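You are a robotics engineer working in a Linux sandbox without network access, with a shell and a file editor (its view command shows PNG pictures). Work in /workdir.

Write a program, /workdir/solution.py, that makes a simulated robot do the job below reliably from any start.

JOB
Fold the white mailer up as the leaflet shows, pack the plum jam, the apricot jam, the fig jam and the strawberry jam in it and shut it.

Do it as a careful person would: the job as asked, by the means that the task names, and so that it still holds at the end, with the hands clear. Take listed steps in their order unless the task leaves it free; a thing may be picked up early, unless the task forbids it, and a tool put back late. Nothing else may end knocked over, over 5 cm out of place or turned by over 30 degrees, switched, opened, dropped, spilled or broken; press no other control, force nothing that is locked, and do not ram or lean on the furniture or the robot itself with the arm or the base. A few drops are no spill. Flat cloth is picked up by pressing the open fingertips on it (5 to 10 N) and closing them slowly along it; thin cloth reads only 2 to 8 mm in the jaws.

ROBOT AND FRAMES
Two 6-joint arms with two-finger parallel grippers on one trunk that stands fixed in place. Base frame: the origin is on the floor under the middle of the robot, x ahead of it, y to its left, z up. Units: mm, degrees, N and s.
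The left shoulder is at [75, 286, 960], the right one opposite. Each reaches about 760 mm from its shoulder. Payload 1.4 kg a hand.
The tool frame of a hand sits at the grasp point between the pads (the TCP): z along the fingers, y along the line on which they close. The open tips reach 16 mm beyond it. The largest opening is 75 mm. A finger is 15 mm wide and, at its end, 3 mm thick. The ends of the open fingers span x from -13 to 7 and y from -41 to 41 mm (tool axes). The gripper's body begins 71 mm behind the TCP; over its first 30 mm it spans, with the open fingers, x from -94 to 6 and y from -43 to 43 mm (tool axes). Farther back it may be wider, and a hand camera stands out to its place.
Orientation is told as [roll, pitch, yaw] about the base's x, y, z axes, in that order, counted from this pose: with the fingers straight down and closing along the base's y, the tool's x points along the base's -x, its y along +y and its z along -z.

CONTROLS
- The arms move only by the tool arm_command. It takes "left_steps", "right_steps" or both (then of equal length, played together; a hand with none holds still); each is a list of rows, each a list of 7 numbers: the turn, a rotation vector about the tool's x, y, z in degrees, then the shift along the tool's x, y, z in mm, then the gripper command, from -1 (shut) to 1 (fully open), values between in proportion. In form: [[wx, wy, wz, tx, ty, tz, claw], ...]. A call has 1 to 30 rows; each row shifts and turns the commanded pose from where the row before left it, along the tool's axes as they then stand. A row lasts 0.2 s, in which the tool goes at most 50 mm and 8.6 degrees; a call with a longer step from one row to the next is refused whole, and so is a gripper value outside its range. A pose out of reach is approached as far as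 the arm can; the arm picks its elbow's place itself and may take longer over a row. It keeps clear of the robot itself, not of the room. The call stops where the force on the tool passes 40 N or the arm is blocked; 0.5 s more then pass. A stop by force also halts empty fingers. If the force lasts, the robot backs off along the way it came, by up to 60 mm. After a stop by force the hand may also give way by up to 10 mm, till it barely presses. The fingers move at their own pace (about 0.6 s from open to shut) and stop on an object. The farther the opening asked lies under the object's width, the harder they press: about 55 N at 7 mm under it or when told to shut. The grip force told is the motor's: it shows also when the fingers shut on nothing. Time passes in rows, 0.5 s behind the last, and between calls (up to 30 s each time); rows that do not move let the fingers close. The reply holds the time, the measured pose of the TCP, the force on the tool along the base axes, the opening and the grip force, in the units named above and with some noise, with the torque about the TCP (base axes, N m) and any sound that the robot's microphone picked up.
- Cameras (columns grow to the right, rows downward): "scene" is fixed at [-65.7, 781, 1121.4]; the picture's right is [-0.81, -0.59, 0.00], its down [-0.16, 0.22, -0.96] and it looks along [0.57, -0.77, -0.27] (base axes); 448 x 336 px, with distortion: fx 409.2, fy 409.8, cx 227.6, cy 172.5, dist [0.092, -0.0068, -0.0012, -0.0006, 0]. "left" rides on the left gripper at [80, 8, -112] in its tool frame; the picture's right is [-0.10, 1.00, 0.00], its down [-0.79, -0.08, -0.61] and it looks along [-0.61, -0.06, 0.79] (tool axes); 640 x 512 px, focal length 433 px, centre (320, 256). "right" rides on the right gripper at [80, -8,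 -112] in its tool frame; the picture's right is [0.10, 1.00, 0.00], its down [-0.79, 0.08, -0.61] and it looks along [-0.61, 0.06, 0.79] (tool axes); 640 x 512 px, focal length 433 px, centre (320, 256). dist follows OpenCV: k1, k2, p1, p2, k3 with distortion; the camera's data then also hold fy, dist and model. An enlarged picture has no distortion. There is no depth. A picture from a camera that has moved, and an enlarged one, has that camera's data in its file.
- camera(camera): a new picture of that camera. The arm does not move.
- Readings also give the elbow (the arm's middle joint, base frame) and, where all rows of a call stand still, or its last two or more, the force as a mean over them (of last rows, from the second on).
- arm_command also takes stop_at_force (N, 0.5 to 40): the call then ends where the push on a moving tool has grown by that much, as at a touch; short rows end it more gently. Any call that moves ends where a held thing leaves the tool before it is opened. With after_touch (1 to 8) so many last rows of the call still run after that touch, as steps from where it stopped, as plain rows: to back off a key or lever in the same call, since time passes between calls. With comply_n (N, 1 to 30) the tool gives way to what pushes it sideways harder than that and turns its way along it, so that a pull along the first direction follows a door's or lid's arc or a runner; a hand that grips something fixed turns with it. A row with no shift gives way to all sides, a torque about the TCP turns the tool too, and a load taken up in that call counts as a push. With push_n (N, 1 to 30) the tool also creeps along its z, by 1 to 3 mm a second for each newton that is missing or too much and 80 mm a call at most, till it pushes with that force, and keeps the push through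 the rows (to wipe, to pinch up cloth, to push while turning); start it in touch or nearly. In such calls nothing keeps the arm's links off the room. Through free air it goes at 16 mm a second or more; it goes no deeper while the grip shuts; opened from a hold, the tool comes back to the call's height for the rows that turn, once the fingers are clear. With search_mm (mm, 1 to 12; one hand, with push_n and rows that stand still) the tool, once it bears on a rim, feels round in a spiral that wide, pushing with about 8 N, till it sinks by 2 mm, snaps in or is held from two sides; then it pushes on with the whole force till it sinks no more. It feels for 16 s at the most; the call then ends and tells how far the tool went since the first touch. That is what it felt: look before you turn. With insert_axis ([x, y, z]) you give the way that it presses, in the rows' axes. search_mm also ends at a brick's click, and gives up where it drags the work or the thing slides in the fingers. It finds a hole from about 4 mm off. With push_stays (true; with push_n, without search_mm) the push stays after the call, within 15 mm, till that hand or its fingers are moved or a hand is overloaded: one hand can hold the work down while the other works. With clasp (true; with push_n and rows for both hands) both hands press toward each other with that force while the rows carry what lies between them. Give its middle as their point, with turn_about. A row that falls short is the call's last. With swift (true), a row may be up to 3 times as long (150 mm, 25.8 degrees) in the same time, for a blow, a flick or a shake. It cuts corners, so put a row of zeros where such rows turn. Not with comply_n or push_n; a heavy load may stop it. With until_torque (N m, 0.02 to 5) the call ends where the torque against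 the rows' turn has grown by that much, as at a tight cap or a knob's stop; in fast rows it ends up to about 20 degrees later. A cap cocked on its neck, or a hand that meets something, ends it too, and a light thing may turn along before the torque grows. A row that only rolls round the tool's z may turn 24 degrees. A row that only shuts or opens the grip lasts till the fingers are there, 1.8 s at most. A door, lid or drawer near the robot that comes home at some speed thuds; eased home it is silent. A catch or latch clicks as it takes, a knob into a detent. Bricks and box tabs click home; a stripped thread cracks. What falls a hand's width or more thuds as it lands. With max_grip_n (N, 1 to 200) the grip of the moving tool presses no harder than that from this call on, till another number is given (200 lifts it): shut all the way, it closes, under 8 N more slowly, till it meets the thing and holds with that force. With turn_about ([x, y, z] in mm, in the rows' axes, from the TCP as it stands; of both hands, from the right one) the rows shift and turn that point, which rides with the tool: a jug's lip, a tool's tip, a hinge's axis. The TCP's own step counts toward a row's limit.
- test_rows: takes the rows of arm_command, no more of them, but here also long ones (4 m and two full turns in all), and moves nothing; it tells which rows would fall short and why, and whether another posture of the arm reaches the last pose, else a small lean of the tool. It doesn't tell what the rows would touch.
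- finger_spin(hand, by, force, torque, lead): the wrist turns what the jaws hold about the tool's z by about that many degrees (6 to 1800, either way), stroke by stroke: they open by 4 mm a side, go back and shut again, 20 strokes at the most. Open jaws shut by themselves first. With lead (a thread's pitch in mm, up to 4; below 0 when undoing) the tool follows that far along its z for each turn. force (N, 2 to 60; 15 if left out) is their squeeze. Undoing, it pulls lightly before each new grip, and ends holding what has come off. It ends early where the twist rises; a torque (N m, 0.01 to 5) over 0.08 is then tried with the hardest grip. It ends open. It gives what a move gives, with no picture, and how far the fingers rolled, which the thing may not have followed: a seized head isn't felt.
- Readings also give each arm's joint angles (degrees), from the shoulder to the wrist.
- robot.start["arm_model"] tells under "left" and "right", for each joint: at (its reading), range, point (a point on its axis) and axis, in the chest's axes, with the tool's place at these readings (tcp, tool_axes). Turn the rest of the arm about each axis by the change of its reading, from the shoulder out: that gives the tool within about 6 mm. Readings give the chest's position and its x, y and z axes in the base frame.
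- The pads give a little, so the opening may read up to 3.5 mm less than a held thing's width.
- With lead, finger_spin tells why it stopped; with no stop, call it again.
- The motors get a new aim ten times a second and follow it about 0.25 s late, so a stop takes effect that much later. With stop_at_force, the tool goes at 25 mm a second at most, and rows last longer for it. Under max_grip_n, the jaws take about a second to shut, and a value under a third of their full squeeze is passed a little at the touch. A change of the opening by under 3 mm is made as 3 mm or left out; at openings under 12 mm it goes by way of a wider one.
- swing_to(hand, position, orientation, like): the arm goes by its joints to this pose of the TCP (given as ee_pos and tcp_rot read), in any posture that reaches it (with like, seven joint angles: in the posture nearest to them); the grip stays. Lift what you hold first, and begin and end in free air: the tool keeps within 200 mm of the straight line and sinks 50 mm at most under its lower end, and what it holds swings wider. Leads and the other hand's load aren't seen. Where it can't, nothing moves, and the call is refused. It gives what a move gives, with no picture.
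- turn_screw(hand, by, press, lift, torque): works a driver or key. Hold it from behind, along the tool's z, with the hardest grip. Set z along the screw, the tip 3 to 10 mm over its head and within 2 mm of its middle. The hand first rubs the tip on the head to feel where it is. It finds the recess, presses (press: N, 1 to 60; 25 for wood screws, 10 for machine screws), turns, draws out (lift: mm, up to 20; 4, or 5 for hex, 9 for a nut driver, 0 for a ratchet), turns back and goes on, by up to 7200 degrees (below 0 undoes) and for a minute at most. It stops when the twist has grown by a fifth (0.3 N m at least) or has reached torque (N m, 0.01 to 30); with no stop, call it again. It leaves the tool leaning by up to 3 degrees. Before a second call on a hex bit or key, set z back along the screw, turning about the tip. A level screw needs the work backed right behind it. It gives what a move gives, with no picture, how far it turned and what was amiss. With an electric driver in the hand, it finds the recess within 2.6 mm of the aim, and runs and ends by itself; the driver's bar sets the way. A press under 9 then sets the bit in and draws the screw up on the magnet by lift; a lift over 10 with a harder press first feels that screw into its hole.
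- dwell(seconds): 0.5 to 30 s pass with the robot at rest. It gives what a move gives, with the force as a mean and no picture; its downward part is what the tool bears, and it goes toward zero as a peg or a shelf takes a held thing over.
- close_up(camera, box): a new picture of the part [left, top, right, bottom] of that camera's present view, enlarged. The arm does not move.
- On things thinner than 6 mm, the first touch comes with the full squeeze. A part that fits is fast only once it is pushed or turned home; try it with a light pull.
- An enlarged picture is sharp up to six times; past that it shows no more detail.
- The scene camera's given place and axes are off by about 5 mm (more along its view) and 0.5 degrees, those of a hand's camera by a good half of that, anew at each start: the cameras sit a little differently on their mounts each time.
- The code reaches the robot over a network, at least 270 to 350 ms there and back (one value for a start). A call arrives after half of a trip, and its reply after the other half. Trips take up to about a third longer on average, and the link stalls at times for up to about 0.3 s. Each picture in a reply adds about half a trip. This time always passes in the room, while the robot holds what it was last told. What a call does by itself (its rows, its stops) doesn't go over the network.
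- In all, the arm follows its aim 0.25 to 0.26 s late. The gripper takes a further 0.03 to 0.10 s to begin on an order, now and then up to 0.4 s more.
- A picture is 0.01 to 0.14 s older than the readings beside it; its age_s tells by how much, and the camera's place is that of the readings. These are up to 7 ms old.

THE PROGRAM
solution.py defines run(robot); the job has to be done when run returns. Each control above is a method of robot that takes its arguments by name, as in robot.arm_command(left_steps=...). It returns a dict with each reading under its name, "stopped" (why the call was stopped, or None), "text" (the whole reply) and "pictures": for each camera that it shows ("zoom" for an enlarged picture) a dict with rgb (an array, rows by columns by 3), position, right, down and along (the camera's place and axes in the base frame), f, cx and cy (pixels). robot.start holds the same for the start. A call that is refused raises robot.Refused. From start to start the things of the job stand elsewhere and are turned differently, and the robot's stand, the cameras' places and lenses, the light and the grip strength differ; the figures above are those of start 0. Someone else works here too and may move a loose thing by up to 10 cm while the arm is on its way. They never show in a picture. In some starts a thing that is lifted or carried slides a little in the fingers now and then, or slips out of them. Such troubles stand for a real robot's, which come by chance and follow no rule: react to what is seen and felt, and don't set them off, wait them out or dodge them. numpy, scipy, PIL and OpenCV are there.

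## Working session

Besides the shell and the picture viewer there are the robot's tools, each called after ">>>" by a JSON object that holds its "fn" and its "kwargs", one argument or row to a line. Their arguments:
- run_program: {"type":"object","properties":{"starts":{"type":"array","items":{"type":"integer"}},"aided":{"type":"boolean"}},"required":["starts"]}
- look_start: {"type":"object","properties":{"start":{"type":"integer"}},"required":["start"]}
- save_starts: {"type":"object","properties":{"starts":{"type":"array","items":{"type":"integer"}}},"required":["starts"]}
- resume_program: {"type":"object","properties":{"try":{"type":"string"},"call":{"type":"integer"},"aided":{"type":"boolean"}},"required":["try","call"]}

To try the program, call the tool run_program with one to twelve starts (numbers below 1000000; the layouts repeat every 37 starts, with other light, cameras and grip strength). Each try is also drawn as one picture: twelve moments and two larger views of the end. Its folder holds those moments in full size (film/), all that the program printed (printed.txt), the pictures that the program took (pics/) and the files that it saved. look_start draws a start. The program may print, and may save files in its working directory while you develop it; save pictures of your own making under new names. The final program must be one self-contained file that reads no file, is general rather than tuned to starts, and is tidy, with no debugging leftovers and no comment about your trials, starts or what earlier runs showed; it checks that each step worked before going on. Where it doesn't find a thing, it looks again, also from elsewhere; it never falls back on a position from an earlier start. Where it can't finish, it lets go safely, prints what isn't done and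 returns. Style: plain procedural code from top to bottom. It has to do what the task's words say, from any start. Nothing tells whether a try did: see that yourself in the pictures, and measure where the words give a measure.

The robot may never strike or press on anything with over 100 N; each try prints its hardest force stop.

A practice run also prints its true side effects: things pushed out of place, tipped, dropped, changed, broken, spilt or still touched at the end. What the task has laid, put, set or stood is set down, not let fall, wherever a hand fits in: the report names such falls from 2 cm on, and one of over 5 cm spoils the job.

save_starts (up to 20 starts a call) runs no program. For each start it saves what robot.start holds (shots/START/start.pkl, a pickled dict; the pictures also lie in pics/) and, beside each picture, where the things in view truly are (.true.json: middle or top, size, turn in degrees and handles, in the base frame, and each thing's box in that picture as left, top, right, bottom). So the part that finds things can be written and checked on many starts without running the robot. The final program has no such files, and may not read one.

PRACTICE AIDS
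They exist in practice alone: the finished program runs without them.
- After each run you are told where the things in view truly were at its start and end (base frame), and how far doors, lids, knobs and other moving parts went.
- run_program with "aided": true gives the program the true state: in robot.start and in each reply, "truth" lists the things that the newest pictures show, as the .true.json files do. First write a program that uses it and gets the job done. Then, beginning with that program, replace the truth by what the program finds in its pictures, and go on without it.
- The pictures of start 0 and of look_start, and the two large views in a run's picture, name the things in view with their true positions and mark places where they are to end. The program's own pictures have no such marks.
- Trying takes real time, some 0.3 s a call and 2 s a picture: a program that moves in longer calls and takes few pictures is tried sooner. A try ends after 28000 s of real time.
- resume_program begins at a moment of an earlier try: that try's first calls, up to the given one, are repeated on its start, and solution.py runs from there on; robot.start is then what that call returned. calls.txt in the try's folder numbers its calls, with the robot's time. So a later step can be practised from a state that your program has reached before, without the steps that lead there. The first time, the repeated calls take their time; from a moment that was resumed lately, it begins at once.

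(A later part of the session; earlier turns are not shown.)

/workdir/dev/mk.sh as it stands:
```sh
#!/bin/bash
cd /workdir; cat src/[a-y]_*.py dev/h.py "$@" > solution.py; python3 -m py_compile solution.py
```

```bash
cd /workdir; cat src/h_pack.py
```

```text
# ---------------------------------------------------------------- packing

def jar_point(place, R, grip, shut):
    """A way point with the pads round this point of a jar's axis."""
    return aim((place - R @ [-3, 0, 6], R), grip, shut=shut)


def seat_point(slant, seat, z, grip=44, shut=True):
    """The jar over its seat in the mailer; on its way down it keeps off the back wall."""
    u = seat[0] - 12 * (seat[0] > 0 and z > 15)
    return jar_point(world([u, seat[1], CARD + 31 + z]), box_frame(S.x)[1] @ tool_axes(0, 0, slant), grip, shut)


def slants(seat):
    """The slants that the hand may have at a seat, with their cost. At the back row it needs more to clear the lid's wings."""
    best, under = (34, 2) if seat[0] > 0 else (22, 4)
    return [(max((best - slant) / under, (slant - best) / 4), slant) for slant in range(14, 47, 4)]


def plan_packing():
    plans = [easiest('right', seat_point, slants(seat), lambda P: [P(seat, 0), P(seat, 80)]) for seat in SEATS]
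    return SimpleNamespace(score=min(plan_lid().score + 5, *(plan.score for plan in plans)))


def plan_jar(jar, seat):
    def point(option, z, grip=44, shut=True):
        azimuth = outward('right', jar) + option[1]
        return jar_point(jar + (z - 15) * UP, tool_axes(azimuth, azimuth, option[0]), grip, shut)

    options = [(cost + abs(yaw) / 15, (slant, yaw)) for cost, slant in slants(seat) for yaw in (0, -20, 20, -40, 40)]
    return easiest('right', point, options, lambda P: [P(0, 62), P(80, 62)],
                   further=lambda P: [seat_point(P.args[0][0], seat, z) for z in (0, 80)])


def holds_jar():
    return 38 < gap('right') < 50


def set_down(point):
    """Lowers the jar by point(height) till something bears it, and opens the jaws."""
    move('right', [point(14)], 12, 2)
    free = borne('right')
    for z in (10, 7, 4, 1, -1.5, -4, -6.5):
        move('right', [point(z)], 4, 2)
        if borne('right') > free + 7:
            break
    S.carrying = False
    move('right', [point(z + 1, 54, False)], 15, 2, 200)
    move('right', [point(14, 54, False), point(75, 54, False)], 15, 2)


def carry(source, target, travel):
    """Takes the jar at source(0) and, after travel, sets it down at target(0); if that fails it puts the jar back."""
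    move('right', [source(45, 62, False), source(0, 62, False)], 15, 1, 200)
    move('right', [source(0)], 15, 3, 35)
    if not holds_jar():
        raise Upset('the jaws missed the jar')
    S.carrying = True
    try:
        move('right', [source(80)], 15, 0)
        travel()
        if not holds_jar():
            raise Upset('the jar has slipped out')
        move('right', [target(70), target(16)], 12, 0)
        set_down(target)
    except Upset:
        if S.carrying and holds_jar():
            move('right', [shifted(S.aim['right'], UP * max(source(80).p[2] - S.aim['right'].p[2], 0))], 15)
            go('right', source(80))
            set_down(source)
        raise
    finally:
        S.carrying = False


def free_spot():
    """A bare place on the table that is handy for the right arm."""
    spots = np.array(list(product(np.arange(S.edge + 60, 600, 15), S.tray[0][1] + np.arange(-30, 300, 15), [TABLE])))
    gaps = np.minimum(to_things(spots), cdist(spots, card_points(S.x)).min(axis=1) - 30)
    return spots[np.argmax(np.minimum(gaps, 75) - np.abs(np.linalg.norm(spots[:, :2] - [60, -300], axis=1) - 400) / 5)]


def stand_up(jar):
    """Grips a lying jar aslant from its lid's end and stands it on a free spot.

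    Where the hand cannot get at that end, it lays the jar on the spot with the lid turned toward the arm.
    """
    spot, S.fetching = free_spot(), jar[:2]

    def lying(azimuth):
        return rot(azimuth * UP) @ rot([0, 90, 0])

    def source(option, z, grip=44, shut=True):
        flip, slant, roll, _ = option
        R = lying(jar[3]) @ rot(roll * UP) @ tool_axes(flip, 0, slant)
        return jar_point(jar[:3] + 3 * heading(jar[3]) + (z + 2) * UP, R, grip, shut)

    def target(option, z, grip=44, shut=True):
        flip, slant, _, turn = option
        azimuth = outward('right', spot) + turn
        axes, height = (rot(azimuth * UP), 26) if slant < 60 else (lying(azimuth + 180), 24)
        return jar_point(spot + (height + z) * UP, axes @ tool_axes(flip, 0, slant), grip, shut)

    options = [(10 * (slant > 60) + abs(roll) / 15 + abs(turn) / 45, (flip, slant, roll, turn)) for flip in (0, 180)
               for slant in (42, 48, 54, 70, 90, 110, 128) for roll in range(-45, 46, 15) for turn in range(-90, 91, 30)]
    plan = easiest('right', source, options, lambda P: [P(0, 62), P(80, 62), target(P.args[0], 0), target(P.args[0], 80)])
    if plan.score <= -15:
        raise Unfinished('a fallen jar cannot be reached')
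    go('right', shifted(plan.point(35, 75, False), -45 * plan.point(0).R[:, 2]), rest=2)
    score, seen = lying_near(look('right'), jar, 15, 15)
    if score > 0.4:
        jar[:] = seen
    carry(plan.point, partial(target, plan.option), lambda: go('right', target(plan.option, 80)))


def gather_jars():
    """Finds the jars that are not packed yet, and stands up one that has fallen over."""
    check_seats()
    for _ in range(4):
        views = find_jars()
        if len(S.jars) >= len(S.free):
            return
        stand_up(find_fallen_jar(views))
    raise Unfinished('a fallen jar cannot be stood up')


def pack_jar(_):
    """Takes the farthest jar and stands it on the next free seat, the back row first."""
    if len(S.jars) < len(S.free):
        return gather_jars()
    if S.free == SEATS:
        placed_for(PACKING_PLACE, plan_packing, 105)
    S.jars.sort(key=lambda jar: np.linalg.norm(jar - [60, -300]))
    S.fetching = S.jars.pop()
    jar, seat = np.array([*S.fetching, JAR_TOP]), S.free[0]
    plan = plan_jar(jar, seat)
    over_seat = partial(seat_point, plan.option[0], seat)
    park('left')
    go('right', plan.point(60, 75, False), rest=2)
    lid = lid_near(look('right'), jar)
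    if lid is None:
        raise Upset('the jar is no longer there')
    jar[:] = lid
    carry(plan.point, over_seat, lambda: approach('right', lambda: over_seat(80)))
    if not lids_in(look('right'), world([*seat, 0]), 22):
        raise Upset('the jar does not stand on its seat')
    S.free = S.free[1:]
    if not S.free:
        check_seats()


def pack():
    until(lambda: not S.free, pack_jar, 'not all the jars are in the mailer', 16)


# ---------------------------------------------------------------- shutting

# Points of the frame that is printed on the outside of the lid, each with the way across its line.
FRAME = np.array([(220, v, -CARD / 2, 1, 0, 0) for v in range(-55, 56, 3)]
                 + [(u, 66 * s, -CARD / 2, 0, 1, 0) for u in range(170, 211, 4) for s in (1, -1)])

LID_POSTURES = [(abs(slant) / 5 + abs(v) / 20, (flip, slant, v))
                for flip in (1, -1) for slant in range(-40, 41, 8) for v in (-20, 0, 20)]
# How the tuck flap is pinched in and lowered behind the front wall: the lid's angle, where it is touched, and the tuck's crease.
TUCKING = [(109, 73, 70), (111, 72, 80), (113, 71, 90), (115, 70, 100), (116, 68, 110), (117, 66, 120), (119, 66, 128),
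           (130, 66, 128), (140, 66, 128), (150, 66, 127), (157, 66, 120)]


def lid_point(option, angle, radius, tilt=0, force=0, out=0, ahead=0, grip=75, tuck=None):
    """A way point with one fingertip on the lid, which stands at this angle to the level; 180 is shut.

    With tuck, the other fingertip is on the tuck flap and holds its crease at that angle.
    """
    flip, slant, v = option

    def along(direction):
        return np.array([cos(direction), 0, sin(direction)])

    hinge = np.array([57.5, v, 64.5])
    tip = hinge + radius * along(angle) + (1.4 + out) * along(angle - 90) + ahead * along(270 - tilt)
    if tuck is not None:
        span = (hinge + 110.5 * along(angle) + np.interp(angle, [113, 157], [48, 42]) * along(angle + tuck)
                + 1.4 * along(angle + tuck - 90) - tip)
        tilt, grip = np.degrees(np.arctan2(span[2], -span[0])), min(np.linalg.norm(span), 75)
    return at(tip, rot([0, tilt, 0]) @ rot([slant, 0, 0]) @ tool_axes(90 * flip), grip, -flip, force * along(angle + 90))


def behind_lid(P):
    """The way points that bring a fingertip behind the lid, whether that lies back or stands."""
    start = 90 + fold('lid')
    if start < 50:
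        return [P(start, 122, 40, 0, 9, -60), P(start, 122, 40, 0, 9, 24)]
    return [P(start, 92, np.interp(start, [60, 90, 125, 160], [38, 27, 27, -8]), 0, 12, -70)]


def plan_lid():
    return easiest('left', lid_point, LID_POSTURES, behind_lid,
                   further=lambda P: [P(50, 112, 40, ahead=24), P(90, 93, 30), P(108, 76, tuck=52), P(157, 66, tuck=120),
                                      P(180, 95, -8), P(180, 95, out=115)])


def frame_support(x, view):
    """How well the frame that is printed on the lid shows where this state has it."""
    steps = np.arange(-4.0, 4.1, 0.5)
    points = (FRAME[:, None, :3] + steps[:, None] * FRAME[:, None, 3:]).reshape(-1, 3)
    pixels = project(view, camera_pose(x, view), on_panels(panel_poses(x), np.full(len(points), family('lid')[0]), points))
    bright = sample(view.tones[..., 0], pixels).reshape(len(FRAME), -1)
    line = np.clip((np.minimum(bright[:, :-8], bright[:, 8:]) - bright[:, 4:-4]) / 0.1, 0, 1) * (1 - 0.25 * np.abs(steps[4:-4]))
    return np.sum((line.max(axis=1) - 0.2) * sample(view.clear, pixels).reshape(len(FRAME), -1).min(axis=1))


def check_lid():
    """Sees how far the lid is shut. That takes several views, as a lid that is shut shows few edges of its own.

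    Between the views the lid counts as standing, so that the hand keeps clear of it.
    """
    angles, scores = np.r_[-80.0:70:3, 70:94], []
    expect(FOLD['lid'], 25, 50)
    for view in views_of('left', world([0, 0, 40]), [(*posture[:3], posture[3] + 30) for posture in SURVEY]):
        expect(FOLD['lid'], 88, 40)
        if see(view):
            states = [np.where(np.arange(len(S.x)) == FOLD['lid'], angle, S.x) for angle in angles]
            scores.append([support(x, view) + 4 * frame_support(x, view) for x in states])
        if len(scores) == 3:
            return expect(FOLD['lid'], angles[np.argmax(np.sum(scores, axis=0))], 2)
        expect(FOLD['lid'], 25, 50)
    raise Upset('the lid cannot be made out')


def reopen_lid():
    """Pushes a half-open lid back by the edge of its tuck flap, which gives both creases their spring again."""
    def point(option, u, z):
        flip, slant, v = option
        return at([u, v, z], rot([0, 30, 0]) @ rot([slant, 0, 0]) @ tool_axes(90 * flip))

    P = easiest('left', point, LID_POSTURES, lambda P: [P(-105, 170), P(-105, 118)],
                further=lambda P: [P(55, 118), P(-40, 175)]).point
    approach('left', lambda: P(-105, 170))
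    doubt([FOLD['lid'], FOLD['tuck']], 35)
    move('left', [P(-105, 118), P(55, 118), P(55, 118), P(-60, 118), P(-75, 175)], 12, 2)
    for name, angle in (('lid', 10), ('tuck', 75)):
        expect(FOLD[name], angle, 20)
    survey('left', ['lid'])


def shut_lid(_):
    """Hooks the lid, swings it over, guides the tuck flap in behind the front wall and presses the lid home.

    The tuck flap loses its spring if it is pinched far, so it is pinched harder only after it has missed.
    """
    if 22 < fold('lid') < 70:
        S.extra_pinch = min(S.extra_pinch + 4, 12)
        reopen_lid()
    if fold('lid') <= 22:
        square_wings()
    P, start = plan_lid().point, 90 + fold('lid')
    approach('left', lambda: behind_lid(P)[0])
    if start < 50:
        move('left', [P(start, 122, 40, 0, 9, 24), P(start, 112, 40, 0, ahead=24)], 15)
        move('left', [P(angle, 112, 40, ahead=24) for angle in np.linspace(start, 50, 5)], 12)
    doubt(FOLD['lid'], 50)
    if start < 160:
        first = np.clip(start + 2, 108, 140)
        swung = [P(angle, 93, tilt) for angle, tilt in ((60, 38), (75, 32), (90, 30), (102, 38), (116, 32))
                 if start - 15 < angle < first]
        move('left', swung + [P(first, 76, tuck=52)], 11)
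        tucking = [P(max(angle, first), radius, tuck=tuck + S.extra_pinch * (tuck > 120)) for angle, radius, tuck in TUCKING]
        move('left', tucking[:7], 4, 3)
        move('left', tucking[7:], 5, 2)
        if lag('left') > 24:
            raise Upset('the lid has caught on something')
        move('left', [P(163, 70, -17, 3, grip=51), P(167, 77, -10, 4, grip=61)], 6, 0)
    move('left', [P(170, 85, -8, 4), P(175, 92, -8, 6)], 8, 2)
    move('left', [P(181, 95, -8, 12)], 8, 3)
    move('left', [P(180, 95, -8, 0, 10), P(180, 95, -8, 0, 70), P(180, 95, 0, 0, 115)], 12, 2)
    check_lid()


def shut():
    until(lambda: fold('lid') > 88.5, shut_lid, 'the lid does not stay shut', 7)


# ---------------------------------------------------------------- the job

def begin(robot):
    S.robot, S.reading = robot, robot.start
    begin_estimate()
    S.joints, S.way = {hand: read_joints(hand) for hand in SIDE}, {hand: np.zeros(6) for hand in SIDE}
    S.aim = {hand: aim(true_pose(hand), 75) for hand in SIDE}
    S.command, S.reckoned, S.holding, S.locked, S.pressed = {}, {}, {}, set(), set()
    S.edge, S.far, S.tray, S.jars, S.fetching = 140, 2000, None, [], np.zeros(2)
    S.free, S.carrying, S.clicked, S.pushed, S.extra_pinch = SEATS, False, False, False, 0
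    for hand in SIDE:
        forget_aim(hand)


def find_things(_):
    """Finds the blank, the table's edge and the jars, and learns the errors of the arms on the way."""
    locate(LIKELY)
    for hand in SIDE:
        calibrate(hand)
    S.edge = find_table_edge()
    S.far = max(card_points(S.x)[:, 0].max() + 25, S.edge + 445)
    find_tray()


def look_round():
    until(lambda: S.tray is not None, find_things, 'the arms cannot look round', 3)


def run(robot):
    begin(robot)
    steps = [(look_round, 'finding the things'), (fold_up, 'folding the mailer up'), (pack, 'packing the jars'),
             (shut, 'shutting the lid')]
    try:
        while steps:
            steps[0][0]()
            steps.pop(0)
    except (Upset, Unfinished, robot.Refused) as trouble:
        print(f'Stopped because {trouble}. Not done: ' + ', '.join(what for _, what in steps) + '.')
    clear_hands()
```

```bash
cd /workdir; cat src/f_place.py
```

```text
# ---------------------------------------------------------------- trying again, and putting the mailer where a stroke can be done

# The flaps that can be raised from flat: a point on the crease, the way that the flap lies from there, and its depth.
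FLAPS = {('wing', 1): ((186, 76.7), 90, 51.8), ('wing', -1): ((186, -76.7), -90, 51.8), 'tuck': ((231, 0), 0, 56),
         'front': ((-57.5, 0), 180, 62.5), ('inner', 1): ((0, 158), 90, 58), ('inner', -1): ((0, -158), -90, 58)}
WINGS = [('wing', 1), ('wing', -1)]


def clear_hands():
    for hand in sorted(SIDE, key=lambda hand: hand in S.holding):
        withdraw(hand)


def recover():
    """After an upset: lets go, and sees how things stand."""
    doubt(BOX, (10, 10, 4))
    unsure = [name for name in CREASES if spread(name) > 20]
    for search in [partial(survey, hand, unsure) for hand in SIDE] + [lambda: locate([S.x[BOX[:2]], *LIKELY])] * 2:
        try:
            clear_hands()
            return search()
        except Upset:
            pass


def until(done, stroke, what, tries=4, passable=lambda: False):
    """Repeats a stroke, which is told the number of the try, till its work is seen to be done, or in the end passable."""
    for attempt in range(tries):
        if done():
            return
        try:
            stroke(attempt)
        except Upset:
            recover()
    if not done() and not passable():
        raise Unfinished(what)


def moved_with(points, place):
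    """Where points that ride with the mailer come to when it is put at this place: x, y and azimuth."""
    return (points - box_frame(S.x)[0]) @ rot((place[2] - S.x[BOX[2]]) * UP).T + [*place[:2], TABLE]


def leeway(card, place, inset):
    """How far the mailer would be from other things at this place, and from coming within inset of the table's edge."""
    return min(to_things(moved_with(card, place)).min(), place[0] - S.edge - inset + 8)


def route(target):
    """Places for the mailer on its way to the target, bulging out where the straight way is not clear."""
    start, card, routes = S.x[BOX], card_points(S.x), []
    way = np.array([*(target - start)[:2], wrapped(target[2] - start[2])])
    shares = np.linspace(0, 1, int(max(abs(way[2]) / 8, np.linalg.norm(way[:2]) / 30)) + 3)[:, None]
    for bulge in ((0, 0), (0, 40), (-40, 0), (40, 0), (-40, 50), (40, 50), (0, 90), (-50, 100), (50, 100)):
        places = start + shares * way + sin(180 * shares) * [*bulge, 0]
        routes.append((min(5, *(leeway(card, place, 30) for place in places[1:-1])) - np.hypot(*bulge) / 50, places))
    return max(routes, key=lambda pair: pair[0])[1]


def handles():
    """The flaps that stand firmly enough to drag the mailer by, as long as it is empty."""
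    names = ['front'] if fold('back') > 20 else [*WINGS, 'front', 'tuck']
    return [name for name in names if 55 < fold(name) < 115 and S.free == SEATS]


def plan_slide(shift):
    def point(option, z=0, force=0, share=0):
        spot, yaw, lean = option
        azimuth = outward('left', world([*spot, 0])) - S.x[BOX[2]] + yaw
        result = at([*spot, CARD + z], tool_axes(azimuth, azimuth, lean), 70, 0, [0, 0, -force])
        result.p += share * shift
        return result

    options = [(abs(yaw) / 20 + abs(lean - 15) / 8 + np.hypot(spot[0] - 50, spot[1]) / 40, (spot, yaw, lean))
               for spot in product((50, 0, -35), (0, 45, -45)) for yaw in (0, -30, 30) for lean in (5, 15, 25, 35)]
    return easiest('left', point, options, lambda P: [P(0, 14), P(90)], further=lambda P: [P(0, 14, 1), P(90, 0, 1)])


def slide(target):
    """Presses the open fingertips on the flat blank and slides it toward a place; it follows them most of the way."""
    shift = np.array([*(target - S.x[BOX[:2]]), 0])
    P = plan_slide(shift).point
    approach('left', lambda: P(90))
    move('left', [P(12), P(-1), P(0, 14)], 15, 2)
    way = [P(0, 14, 1), P(4, 0, 1), P(90, 0, 1)]
    S.x[BOX] += 0.7 * shift
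    doubt(BOX, (30, 30, 10))
    move('left', way, 10)
    survey('left')


def plan_drag(hand, name, places):
    """Plans a drag through these places, or only through the first ones if the hand cannot follow so far.

    While they are open, the jaws stand wider by as much as the flap overhangs its crease.
    """
    crease, out, depth = FLAPS[name]
    angle = fold(name)

    def point(option, z=0, grip=2, shut=False, place=None):
        flip, slant, _ = option
        overhang = min(depth * cos(angle), 31) * (grip > 2)
        result = at(np.array([*crease, 22 + z]) + overhang / 2 * heading(out),
                    rot(slant * heading(out)) @ tool_axes(out + 90 * flip), grip + abs(overhang), shut=shut)
        if place is not None:
            result.p, result.R = moved_with(result.p, place), rot((place[2] - S.x[BOX[2]]) * UP) @ result.R
        return result

    counts = {max(int(len(places) * share), 2) for share in (1, 0.75, 0.5, 0.3)}
    options = [(20 * (1 - count / len(places)) + abs(slant) / 6, (flip, slant, count))
               for flip in (1, -1) for slant in range(-36, 37, 6) for count in counts]
    plan = easiest(hand, point, options, lambda P: [P(0, 44), P(65, 44)],
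                   further=lambda P: [P(z, place=place) for place in places[P.args[0][2] - 1:0:-2] for z in (0, 65)])
    plan.name = name
    return plan


def drag(target):
    """Drags the mailer by a standing flap toward a place, as far as one grip allows."""
    places = route(target)
    plan = max((plan_drag(hand, name, places) for hand in SIDE for name in handles()),
               key=lambda plan: plan.score + 3 * (plan.hand == 'left'))
    hand, P, places = plan.hand, plan.point, places[1:plan.option[2]]
    approach(hand, lambda: P(65, 44))
    move(hand, [P(0, 44)], 15)
    move(hand, [P(shut=True)], 15, 5, 30)
    if gap(hand) < 1.2:
        doubt(FOLD[plan.name], 25)
        raise Upset('the jaws missed the flap')
    doubt(BOX, (30, 30, 10))
    move(hand, [P(2, shut=True, place=place) for place in places], 12, 2)
    S.x[BOX] = places[-1]
    move(hand, [P(), P(0, 40), P(0, 40), P(65, 44)], 15, 2, 200)
    check(hand, {})


def better_place(usual, planner, inset):
    """A place near the usual one at which the planner's strokes score well, or None if the present one will do."""
    x, card = S.x, card_points(S.x)
    usual = np.array([max(usual[0], S.edge + inset), *usual[1:]])

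    def remoteness(place):
        return np.linalg.norm(np.array([*(place - usual)[:2], wrapped(place[2] - usual[2])]) / [45, 55, 18])

    def merit(place):
        S.x = x.copy()
        S.x[BOX] = place
        score = min(planner().score, 11)
        S.x = x
        return score - remoteness(place)

    best, target = merit(x[BOX]) + 2.5 + min(leeway(card, x[BOX], inset), 0), None
    for steps in (product(range(-120, 121, 30), range(-120, 161, 40), range(-60, 61, 15)),
                  product((-15, 0, 15), (-20, 0, 20), (-7, 0, 7))):
        for place in sorted((usual if target is None else target) + np.array(list(steps)), key=remoteness):
            if 11 - remoteness(place) > best and remoteness(place) < max(6 - best / 2, 3) and leeway(card, place, inset) >= 7:
                best, target = max((best, target), (merit(place), place), key=lambda pair: pair[0])
    return target


def push_tray():
    """Pushes the tray a little way off, with the open fingertips at its rim."""
    middle, axes = S.tray
    azimuth = (np.degrees(np.arctan2(axes[1, 0], axes[0, 0])) + 75) % 90 - 75

    def point(lean, ahead, z):
        R = tool_axes(azimuth, azimuth, lean)
        return aim((middle + (ahead - 90) * heading(azimuth) + z * UP - R @ [-7, 0, TIP], R), 70)

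    P = easiest('right', point, [(abs(lean - 30) / 5, lean) for lean in range(25, 46, 5)],
                lambda P: [P(-18, 90), P(-18, 20)]).point
    park('left')
    go('right', P(-18, 90))
    S.pushed = True
    move('right', [P(-18, 8), P(-18, 8), P(34, 8), P(34, 8), P(18, 8), P(10, 110)], 8)
    find_tray()


def placed_for(usual, planner, inset=45):
    """The planner's plan, after the mailer has been dragged to a better place for it, or the tray pushed off, if need be."""
    for _ in range(4):
        target = better_place(usual, planner, inset) if handles() else None
        if target is None:
            break
        drag(target)
    plan = planner()
    if plan.score < -4 and not S.pushed and S.free == SEATS and cdist([S.tray[0]], card_points(S.x)).min() < 170:
        push_tray()
        return placed_for(usual, planner, inset)
    if plan.score <= -15:
        raise Upset('a stroke cannot be reached')
    return plan
```

```bash
cd /workdir; dev/mk.sh; python3 -m py_compile solution.py && tail -5 solution.py; cp -r src dev/src_132
```

```text
def run(robot):
    D.scene={k:v for k,v in robot.start['pictures']['scene'].items() if k!='rgb'}
    try: _run(Spy(robot))
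    except Exception: say('   !! ERROR',traceback.format_exc())
    say('== end',D.n,S.reading.get('clock'),tstate())
```

>>> {"fn": "run_program", "kwargs": {
  "starts": [293,278,279,280,281,282,283,284,285,286,287,288],
  "aided": true
}}

```text
start 293: the program ran to its end; ended at 1244 s after 478 calls; force stops 1, the hardest at 43 N; side effects: none; picture: runs/132_start293/film.png
truly, at the start (base frame, mm): white mailer middle [392.0, 271.0, 771.0], turned -66.0 degrees; plum jam middle [596.0, -119.0, 799.0], turned 125.0 degrees; white mailer inside top [395.0, 273.0, 773.0], turned -66.0 degrees; apricot jam middle [565.0, -46.0, 799.0], turned 101.0 degrees; fig jam middle [492.0, -77.0, 799.0], turned 125.0 degrees; strawberry jam middle [523.0, -150.0, 799.0], turned 101.0 degrees; white mailer front wall middle [310.0, 236.0, 771.0], turned to 0.0 degrees (shut 90.0, open 0.0); white mailer right front ear middle [355.0, 135.0, 771.0], turned to -0.0 degrees (shut 90.0, open 0.0); white mailer right outer wall middle [440.0, 161.0, 771.0], turned to -0.0 degrees (shut 90.0, open 0.0); white mailer right wall top middle [454.0, 129.0, 771.0], turned to -0.0 degrees (shut 90.0, open 0.0); white mailer left front ear middle [267.0, 337.0, 771.0], turned to -0.0 degrees (shut 90.0, open 0.0); white mailer right inner wall middle [467.0, 97.0, 771.0], turned to -0.0 degrees (shut 90.0, open 0.0); white mailer back wall middle [474.0, 306.0, 771.0], turned to -0.0 degrees (shut 90.0, open 0.0); white mailer left outer wall middle [344.0, 381.0, 771.0], turned to -0.0 degrees (shut 90.0, open 0.0); white mailer right back ear middle [516.0, 205.0, 771.0], turned to -0.0 degrees (shut 90.0, open 0.0); white mailer left wall top middle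 [330.0, 413.0, 771.0], turned to 0.0 degrees (shut 90.0, open 0.0)
truly, at the end (base frame, mm): white mailer left wall top middle [327.0, 161.0, 835.0], turned to 89.9 degrees (shut 90.0, open 0.0); white mailer left lid wing middle [333.0, 157.0, 809.0], turned to 89.1 degrees (shut 90.0, open 0.0); white mailer lid middle [394.0, 109.0, 832.0], turned to 91.5 degrees (shut 90.0, open 0.0); white mailer left outer wall middle [324.0, 163.0, 803.0], turned to 89.6 degrees (shut 90.0, open 0.0); white mailer back wall middle [429.0, 154.0, 803.0], turned to 90.9 degrees (shut 90.0, open 0.0); white mailer tuck flap middle [361.0, 65.0, 802.0], turned to 88.1 degrees (shut 90.0, open 0.0); white mailer front wall middle [359.0, 63.0, 803.0], turned to 89.3 degrees (shut 90.0, open 0.0); white mailer right wall top middle [461.0, 57.0, 834.0], turned to 90.9 degrees (shut 90.0, open 0.0); white mailer right inner wall middle [458.0, 59.0, 803.0], turned to 88.4 degrees (shut 90.0, open 0.0); white mailer right outer wall middle [464.0, 55.0, 803.0], turned to 89.6 degrees (shut 90.0, open 0.0); jam tray middle [544.0, -98.0, 776.0], turned 113.0 degrees
truly, parts that move: white mailer front wall turns from 90 (shut) to 0 (open) degrees: 0 at the start, 0 to 155.4 on the way, 89.3 at the end; white mailer right front ear turns from 90 (shut) to 0 (open) degrees: -0 at the start, -51 to 165.9 on the way, 89.5 at the end; white mailer right outer wall turns from 90 (shut) to 0 (open) degrees: -0 at the start, -0.1 to 90.4 on the way, 89.6 at the end; white mailer right wall top turns from 90 (shut) to 0 (open) degrees: -0 at the start, -0.1 to 92.2 on the way, 90.9 at the end; white mailer left front ear turns from 90 (shut) to 0 (open) degrees: -0 at the start, -51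 to 168.4 on the way, 89.5 at the end; white mailer right inner wall turns from 90 (shut) to 0 (open) degrees: -0 at the start, -0 to 128.4 on the way, 88.4 at the end; white mailer back wall turns from 90 (shut) to 0 (open) degrees: -0 at the start, -0.1 to 160.8 on the way, 90.9 at the end; white mailer left outer wall turns from 90 (shut) to 0 (open) degrees: -0 at the start, -1.1 to 90 on the way, 89.6 at the end

start 278: the program ran to its end; ended at 1277 s after 483 calls; force stops 0; side effects: none; picture: runs/132_start278/film.png
truly, at the start (base frame, mm): white mailer middle [395.0, 259.0, 771.0], turned -19.0 degrees; plum jam middle [496.0, -205.0, 799.0], turned 95.0 degrees; white mailer inside top [397.0, 262.0, 773.0], turned -19.0 degrees; apricot jam middle [506.0, -125.0, 799.0], turned 71.0 degrees; fig jam middle [426.0, -115.0, 799.0], turned 95.0 degrees; strawberry jam middle [416.0, -195.0, 799.0], turned 71.0 degrees; white mailer front wall middle [366.0, 175.0, 771.0], turned to 0.0 degrees (shut 90.0, open 0.0); white mailer left front ear middle [262.0, 213.0, 771.0], turned to -0.0 degrees (shut 90.0, open 0.0); white mailer left outer wall middle [282.0, 298.0, 771.0], turned to -0.0 degrees (shut 90.0, open 0.0); white mailer left wall top middle [249.0, 310.0, 771.0], turned to -0.0 degrees (shut 90.0, open 0.0); white mailer right front ear middle [470.0, 139.0, 771.0], turned to -0.0 degrees (shut 90.0, open 0.0); white mailer back wall middle [425.0, 343.0, 771.0], turned to -0.0 degrees (shut 90.0, open 0.0); white mailer right outer wall middle [508.0, 219.0, 771.0], turned to -0.0 degrees (shut 90.0, open 0.0); white mailer left inner wall middle [217.0, 321.0, 771.0], turned to -0.0 degrees (shut 90.0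, open 0.0); white mailer left back ear middle [320.0, 378.0, 771.0], turned to 0.0 degrees (shut 90.0, open 0.0); white mailer right wall top middle [541.0, 207.0, 771.0], turned to 0.0 degrees (shut 90.0, open 0.0)
truly, at the end (base frame, mm): white mailer left wall top middle [340.0, 174.0, 835.0], turned to 88.2 degrees (shut 90.0, open 0.0); white mailer left lid wing middle [347.0, 170.0, 809.0], turned to 89.1 degrees (shut 90.0, open 0.0); white mailer lid middle [406.0, 120.0, 832.0], turned to 91.5 degrees (shut 90.0, open 0.0); white mailer left outer wall middle [338.0, 176.0, 803.0], turned to 89.6 degrees (shut 90.0, open 0.0); white mailer back wall middle [442.0, 164.0, 803.0], turned to 90.9 degrees (shut 90.0, open 0.0); white mailer tuck flap middle [371.0, 77.0, 802.0], turned to 88.1 degrees (shut 90.0, open 0.0); white mailer front wall middle [369.0, 75.0, 803.0], turned to 89.3 degrees (shut 90.0, open 0.0); white mailer right wall top middle [472.0, 66.0, 835.0], turned to 84.9 degrees (shut 90.0, open 0.0); white mailer right inner wall middle [469.0, 68.0, 804.0], turned to 94.5 degrees (shut 90.0, open 0.0); white mailer right outer wall middle [474.0, 63.0, 803.0], turned to 89.6 degrees (shut 90.0, open 0.0); jam tray middle [461.0, -160.0, 776.0], turned 83.0 degrees
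truly, parts that move: white mailer front wall turns from 90 (shut) to 0 (open) degrees: 0 at the start, 0 to 158 on the way, 89.3 at the end; white mailer left front ear turns from 90 (shut) to 0 (open) degrees: -0 at the start, -60.2 to 164.9 on the way, 89.5 at the end; white mailer left outer wall turns from 90 (shut) to 0 (open) degrees: -0 at the start, -1.2 to 90.4 on the way, 89.6 at the end; white mailer left wall top turns from 90 (shut) to 0 (open) degrees: -0 at the start, -0.8 to 98.2 on the way, 88.2 at the end; white mailer right front ear turns from 90 (shut) to 0 (open) degrees: -0 at the start, -60.2 to 165.7 on the way, 89.5 at the end; white mailer back wall turns from 90 (shut) to 0 (open) degrees: -0 at the start, -0.1 to 160.9 on the way, 90.9 at the end; white mailer right outer wall turns from 90 (shut) to 0 (open) degrees: -0 at the start, -0.1 to 90.4 on the way, 89.6 at the end; white mailer left inner wall turns from 90 (shut) to 0 (open) degrees: -0 at the start, -0.1 to 110.4 on the way, 91.2 at the end

start 279: the program ran to its end; ended at 1276 s after 476 calls; force stops 1, the hardest at 43 N; side effects: none; picture: runs/132_start279/film.png
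truly, at the start (base frame, mm): white mailer middle [441.0, 260.0, 771.0], turned -94.0 degrees; plum jam middle [610.0, -209.0, 799.0], turned 48.0 degrees; white mailer inside top [445.0, 259.0, 773.0], turned -94.0 degrees; apricot jam middle [675.0, -162.0, 799.0], turned 24.0 degrees; fig jam middle [628.0, -97.0, 799.0], turned 48.0 degrees; strawberry jam middle [563.0, -144.0, 799.0], turned 24.0 degrees; white mailer right front ear middle [346.0, 155.0, 771.0], turned to -0.0 degrees (shut 90.0, open 0.0); white mailer front wall middle [353.0, 266.0, 771.0], turned to 0.0 degrees (shut 90.0, open 0.0); white mailer right outer wall middle [433.0, 140.0, 771.0], turned to -0.0 degrees (shut 90.0, open 0.0); white mailer right wall top middle [431.0, 105.0, 771.0], turned to 0.0 degrees (shut 90.0, open 0.0); white mailer right inner wall middle [429.0, 71.0, 771.0], turned to 0.0 degrees (shut 90.0, open 0.0); white mailer left front ear middle [361.0, 376.0, 771.0], turned to -0.0 degrees (shut 90.0, open 0.0); white mailer right back ear middle [521.0, 144.0, 771.0], turned to 0.0 degrees (shut 90.0, open 0.0); white mailer back wall middle [530.0, 254.0, 771.0], turned to -0.0 degrees (shut 90.0, open 0.0); white mailer left outer wall middle [449.0, 379.0, 771.0], turned to -0.0 degrees (shut 90.0, open 0.0); white mailer left wall top middle [452.0, 414.0, 771.0], turned to 0.0 degrees (shut 90.0, open 0.0)
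truly, at the end (base frame, mm): white mailer left wall top middle [374.0, 112.0, 835.0], turned to 88.0 degrees (shut 90.0, open 0.0); white mailer left lid wing middle [381.0, 108.0, 809.0], turned to 89.1 degrees (shut 90.0, open 0.0); white mailer lid middle [441.0, 58.0, 832.0], turned to 91.5 degrees (shut 90.0, open 0.0); white mailer left outer wall middle [372.0, 114.0, 803.0], turned to 89.6 degrees (shut 90.0, open 0.0); white mailer back wall middle [476.0, 102.0, 803.0], turned to 90.9 degrees (shut 90.0, open 0.0); white mailer tuck flap middle [406.0, 16.0, 802.0], turned to 88.1 degrees (shut 90.0, open 0.0); white mailer front wall middle [404.0, 13.0, 803.0], turned to 89.3 degrees (shut 90.0, open 0.0); white mailer right wall top middle [506.0, 4.0, 835.0], turned to 89.6 degrees (shut 90.0, open 0.0); white mailer right inner wall middle [503.0, 6.0, 804.0], turned to 89.8 degrees (shut 90.0, open 0.0); white mailer right outer wall middle [509.0, 2.0, 803.0], turned to 89.6 degrees (shut 90.0, open 0.0); jam tray middle [619.0, -153.0, 776.0], turned 36.0 degrees
truly, parts that move: white mailer right front ear turns from 90 (shut) to 0 (open) degrees: -0 at the start, -62.4 to 166.9 on the way, 89.5 at the end; white mailer front wall turns from 90 (shut) to 0 (open) degrees: 0 at the start, -0.1 to 158.6 on the way, 89.3 at the end; white mailer right outer wall turns from 90 (shut) to 0 (open) degrees: -0 at the start, -0.1 to 90.5 on the way, 89.6 at the end; white mailer right wall top turns from 90 (shut) to 0 (open) degrees: 0 at the start, -0.3 to 91.1 on the way, 89.6 at the end; white mailer right inner wall turns from 90 (shut) to 0 (open) degrees: 0 at the start, 0 to 122.4 on the way, 89.8 at the end; white mailer left front ear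 turns from 90 (shut) to 0 (open) degrees: -0 at the start, -62.4 to 165.9 on the way, 89.5 at the end; white mailer right back ear turns from 90 (shut) to 0 (open) degrees: 0 at the start, -77 to 172 on the way, 89.5 at the end; white mailer back wall turns from 90 (shut) to 0 (open) degrees: -0 at the start, -0.1 to 160.9 on the way, 90.9 at the end

start 280: the program ran to its end; ended at 1387 s after 509 calls; force stops 0; side effects: none; picture: runs/132_start280/film.png
truly, at the start (base frame, mm): white mailer middle [525.0, 167.0, 771.0], turned 51.0 degrees; plum jam middle [485.0, -204.0, 799.0], turned 89.0 degrees; white mailer inside top [522.0, 169.0, 773.0], turned 51.0 degrees; apricot jam middle [503.0, -126.0, 799.0], turned 65.0 degrees; fig jam middle [425.0, -108.0, 799.0], turned 89.0 degrees; strawberry jam middle [407.0, -186.0, 799.0], turned 65.0 degrees; white mailer left back ear middle [387.0, 137.0, 771.0], turned to 0.0 degrees (shut 90.0, open 0.0); white mailer left lid wing middle [324.0, 202.0, 771.0], turned to 0.0 degrees (shut 90.0, open 0.0); white mailer left inner wall middle [404.0, 21.0, 771.0], turned to 0.0 degrees (shut 90.0, open 0.0); white mailer left wall top middle [426.0, 47.0, 771.0], turned to 0.0 degrees (shut 90.0, open 0.0); white mailer left outer wall middle [448.0, 74.0, 771.0], turned to -0.0 degrees (shut 90.0, open 0.0); white mailer lid middle [389.0, 279.0, 771.0], turned to -0.0 degrees (shut 90.0, open 0.0); white mailer back wall middle [456.0, 223.0, 771.0], turned to -0.0 degrees (shut 90.0, open 0.0); white mailer left front ear middle [522.0, 26.0, 771.0], turned to -0.0 degrees (shut 90.0, open 0.0); white mailer tuck flap middle [324.0, 332.0, 771.0], turned to 0.0 degrees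 (shut 90.0, open 0.0); jam tray middle [455.0, -156.0, 776.0], turned 77.0 degrees
truly, at the end (base frame, mm): white mailer left wall top middle [370.0, 138.0, 835.0], turned to 88.6 degrees (shut 90.0, open 0.0); white mailer left lid wing middle [376.0, 134.0, 809.0], turned to 89.1 degrees (shut 90.0, open 0.0); white mailer lid middle [438.0, 86.0, 832.0], turned to 91.5 degrees (shut 90.0, open 0.0); white mailer left outer wall middle [367.0, 140.0, 803.0], turned to 89.6 degrees (shut 90.0, open 0.0); white mailer back wall middle [472.0, 131.0, 803.0], turned to 90.9 degrees (shut 90.0, open 0.0); white mailer tuck flap middle [404.0, 42.0, 802.0], turned to 88.1 degrees (shut 90.0, open 0.0); white mailer front wall middle [402.0, 40.0, 803.0], turned to 89.3 degrees (shut 90.0, open 0.0); white mailer right wall top middle [505.0, 34.0, 835.0], turned to 90.2 degrees (shut 90.0, open 0.0); white mailer right inner wall middle [502.0, 36.0, 803.0], turned to 89.1 degrees (shut 90.0, open 0.0); white mailer right outer wall middle [508.0, 32.0, 803.0], turned to 89.6 degrees (shut 90.0, open 0.0); jam tray middle [455.0, -156.0, 776.0], turned 77.0 degrees
truly, parts that move: white mailer left back ear turns from 90 (shut) to 0 (open) degrees: 0 at the start, -70.3 to 171.5 on the way, 89.5 at the end; white mailer left lid wing turns from 90 (shut) to 0 (open) degrees: 0 at the start, 0 to 164.4 on the way, 89.1 at the end; white mailer left inner wall turns from 90 (shut) to 0 (open) degrees: 0 at the start, 0 to 111.1 on the way, 90.8 at the end; white mailer left wall top turns from 90 (shut) to 0 (open) degrees: 0 at the start, -1.6 to 90.1 on the way, 88.6 at the end; white mailer left outer wall turns from 90 (shut) to 0 (open) degrees: -0 at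 the start, -1.4 to 90.4 on the way, 89.6 at the end; white mailer lid turns from 90 (shut) to 0 (open) degrees: -0 at the start, -129.1 to 91.5 on the way, 91.5 at the end; white mailer back wall turns from 90 (shut) to 0 (open) degrees: -0 at the start, -0.1 to 160.8 on the way, 90.9 at the end; white mailer left front ear turns from 90 (shut) to 0 (open) degrees: -0 at the start, -55.8 to 166.6 on the way, 89.5 at the end

start 281: the program ran to its end; ended at 1311 s after 487 calls; force stops 0; side effects: none; picture: runs/132_start281/film.png
truly, at the start (base frame, mm): white mailer middle [437.0, 205.0, 771.0], turned -83.0 degrees; plum jam middle [545.0, -236.0, 799.0], turned 87.0 degrees; white mailer inside top [441.0, 206.0, 773.0], turned -83.0 degrees; apricot jam middle [566.0, -159.0, 799.0], turned 63.0 degrees; fig jam middle [489.0, -138.0, 799.0], turned 87.0 degrees; strawberry jam middle [468.0, -215.0, 799.0], turned 63.0 degrees; white mailer right front ear middle [363.0, 85.0, 771.0], turned to -0.0 degrees (shut 90.0, open 0.0); white mailer front wall middle [349.0, 195.0, 771.0], turned to 0.0 degrees (shut 90.0, open 0.0); white mailer right outer wall middle [452.0, 86.0, 771.0], turned to -0.0 degrees (shut 90.0, open 0.0); white mailer right wall top middle [456.0, 52.0, 771.0], turned to 0.0 degrees (shut 90.0, open 0.0); white mailer right inner wall middle [460.0, 18.0, 771.0], turned to 0.0 degrees (shut 90.0, open 0.0); white mailer left front ear middle [337.0, 305.0, 771.0], turned to -0.0 degrees (shut 90.0, open 0.0); white mailer right back ear middle [537.0, 106.0, 771.0], turned to 0.0 degrees (shut 90.0, open 0.0); white mailer left outer wall middle [423.0, 324.0, 771.0], turned to -0.0 degrees (shut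 90.0, open 0.0); white mailer back wall middle [526.0, 216.0, 771.0], turned to -0.0 degrees (shut 90.0, open 0.0); white mailer left wall top middle [419.0, 359.0, 771.0], turned to 0.0 degrees (shut 90.0, open 0.0)
truly, at the end (base frame, mm): white mailer middle [438.0, 80.0, 771.0], turned -39.0 degrees; white mailer left wall top middle [371.0, 134.0, 835.0], turned to 88.7 degrees (shut 90.0, open 0.0); white mailer left lid wing middle [378.0, 129.0, 809.0], turned to 89.1 degrees (shut 90.0, open 0.0); white mailer lid middle [438.0, 81.0, 832.0], turned to 91.5 degrees (shut 90.0, open 0.0); white mailer left outer wall middle [369.0, 136.0, 803.0], turned to 89.6 degrees (shut 90.0, open 0.0); white mailer back wall middle [474.0, 125.0, 803.0], turned to 90.9 degrees (shut 90.0, open 0.0); white mailer tuck flap middle [404.0, 38.0, 802.0], turned to 88.1 degrees (shut 90.0, open 0.0); white mailer front wall middle [402.0, 35.0, 803.0], turned to 89.3 degrees (shut 90.0, open 0.0); white mailer right wall top middle [505.0, 27.0, 835.0], turned to 89.6 degrees (shut 90.0, open 0.0); white mailer right lid wing middle [498.0, 33.0, 809.0], turned to 91.0 degrees (shut 90.0, open 0.0); white mailer right inner wall middle [502.0, 29.0, 804.0], turned to 89.7 degrees (shut 90.0, open 0.0); white mailer right outer wall middle [507.0, 25.0, 803.0], turned to 89.6 degrees (shut 90.0, open 0.0); jam tray middle [517.0, -187.0, 776.0], turned 75.0 degrees
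truly, parts that move: white mailer right front ear turns from 90 (shut) to 0 (open) degrees: -0 at the start, -51.3 to 167.5 on the way, 89.5 at the end; white mailer front wall turns from 90 (shut) to 0 (open) degrees: 0 at the start, 0 to 155.4 on the way, 89.3 at the end; white mailer right outer wall turns from 90 (shut) to 0 (open) degrees: -0 at the start, -0.1 to 90.5 on the way, 89.6 at the end; white mailer right wall top turns from 90 (shut) to 0 (open) degrees: 0 at the start, -0.3 to 91 on the way, 89.6 at the end; white mailer right inner wall turns from 90 (shut) to 0 (open) degrees: 0 at the start, 0 to 131.3 on the way, 89.7 at the end; white mailer left front ear turns from 90 (shut) to 0 (open) degrees: -0 at the start, -51.3 to 165.4 on the way, 89.5 at the end; white mailer right back ear turns from 90 (shut) to 0 (open) degrees: 0 at the start, -40.3 to 171.8 on the way, 89.5 at the end; white mailer left outer wall turns from 90 (shut) to 0 (open) degrees: -0 at the start, -0.5 to 90.4 on the way, 89.6 at the end

start 282: the program ran to its end; ended at 1306 s after 484 calls; force stops 1, the hardest at 43 N; side effects: none; picture: runs/132_start282/film.png
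truly, at the start (base frame, mm): white mailer middle [383.0, 187.0, 771.0], turned -76.0 degrees; plum jam middle [562.0, -252.0, 799.0], turned 136.0 degrees; white mailer inside top [387.0, 188.0, 773.0], turned -76.0 degrees; apricot jam middle [518.0, -186.0, 799.0], turned 112.0 degrees; fig jam middle [451.0, -231.0, 799.0], turned 136.0 degrees; strawberry jam middle [496.0, -297.0, 799.0], turned 112.0 degrees; white mailer right front ear middle [325.0, 58.0, 771.0], turned to -0.0 degrees (shut 90.0, open 0.0); white mailer front wall middle [297.0, 164.0, 771.0], turned to 0.0 degrees (shut 90.0, open 0.0); white mailer right outer wall middle [413.0, 70.0, 771.0], turned to -0.0 degrees (shut 90.0, open 0.0); white mailer right wall top middle [421.0, 37.0, 771.0], turned to 0.0 degrees (shut 90.0, open 0.0); white mailer right inner wall middle [430.0, 3.0, 771.0], turned to 0.0 degrees (shut 90.0, open 0.0); white mailer left front ear middle [270.0, 272.0, 771.0], turned to -0.0 degrees (shut 90.0, open 0.0); white mailer right back ear middle [495.0, 101.0, 771.0], turned to 0.0 degrees (shut 90.0, open 0.0); white mailer back wall middle [469.0, 209.0, 771.0], turned to -0.0 degrees (shut 90.0, open 0.0); white mailer left outer wall middle [353.0, 303.0, 771.0], turned to -0.0 degrees (shut 90.0, open 0.0); white mailer left wall top middle [344.0, 337.0, 771.0], turned to 0.0 degrees (shut 90.0, open 0.0)
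truly, at the end (base frame, mm): white mailer left wall top middle [344.0, 153.0, 835.0], turned to 89.5 degrees (shut 90.0, open 0.0); white mailer left lid wing middle [351.0, 149.0, 809.0], turned to 89.1 degrees (shut 90.0, open 0.0); white mailer lid middle [410.0, 99.0, 832.0], turned to 91.5 degrees (shut 90.0, open 0.0); white mailer left outer wall middle [342.0, 155.0, 803.0], turned to 89.6 degrees (shut 90.0, open 0.0); white mailer back wall middle [446.0, 142.0, 803.0], turned to 90.9 degrees (shut 90.0, open 0.0); white mailer tuck flap middle [374.0, 56.0, 802.0], turned to 88.1 degrees (shut 90.0, open 0.0); white mailer front wall middle [372.0, 54.0, 803.0], turned to 89.4 degrees (shut 90.0, open 0.0); white mailer right wall top middle [475.0, 43.0, 834.0], turned to 90.9 degrees (shut 90.0, open 0.0); white mailer right inner wall middle [472.0, 46.0, 803.0], turned to 88.4 degrees (shut 90.0, open 0.0); white mailer right outer wall middle [477.0, 41.0, 803.0], turned to 89.6 degrees (shut 90.0, open 0.0); jam tray middle [507.0, -241.0, 776.0], turned 124.0 degrees
truly, parts that move: white mailer right front ear turns from 90 (shut) to 0 (open) degrees: -0 at the start, -53.6 to 165.8 on the way, 89.5 at the end; white mailer front wall turns from 90 (shut) to 0 (open) degrees: 0 at the start, 0 to 156.2 on the way, 89.4 at the end; white mailer right outer wall turns from 90 (shut) to 0 (open) degrees: -0 at the start, -0.1 to 90.5 on the way, 89.6 at the end; white mailer right wall top turns from 90 (shut) to 0 (open) degrees: 0 at the start, -0.3 to 92.4 on the way, 90.9 at the end; white mailer right inner wall turns from 90 (shut) to 0 (open) degrees: 0 at the start, 0 to 132 on the way, 88.4 at the end; white mailer left front ear turns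 from 90 (shut) to 0 (open) degrees: -0 at the start, -53.6 to 166.1 on the way, 89.5 at the end; white mailer right back ear turns from 90 (shut) to 0 (open) degrees: 0 at the start, -75.9 to 172 on the way, 89.5 at the end; white mailer back wall turns from 90 (shut) to 0 (open) degrees: -0 at the start, -0.2 to 160.6 on the way, 90.9 at the end

start 283: the program ran to its end; ended at 1255 s after 457 calls; force stops 0; side effects: none; picture: runs/132_start283/film.png
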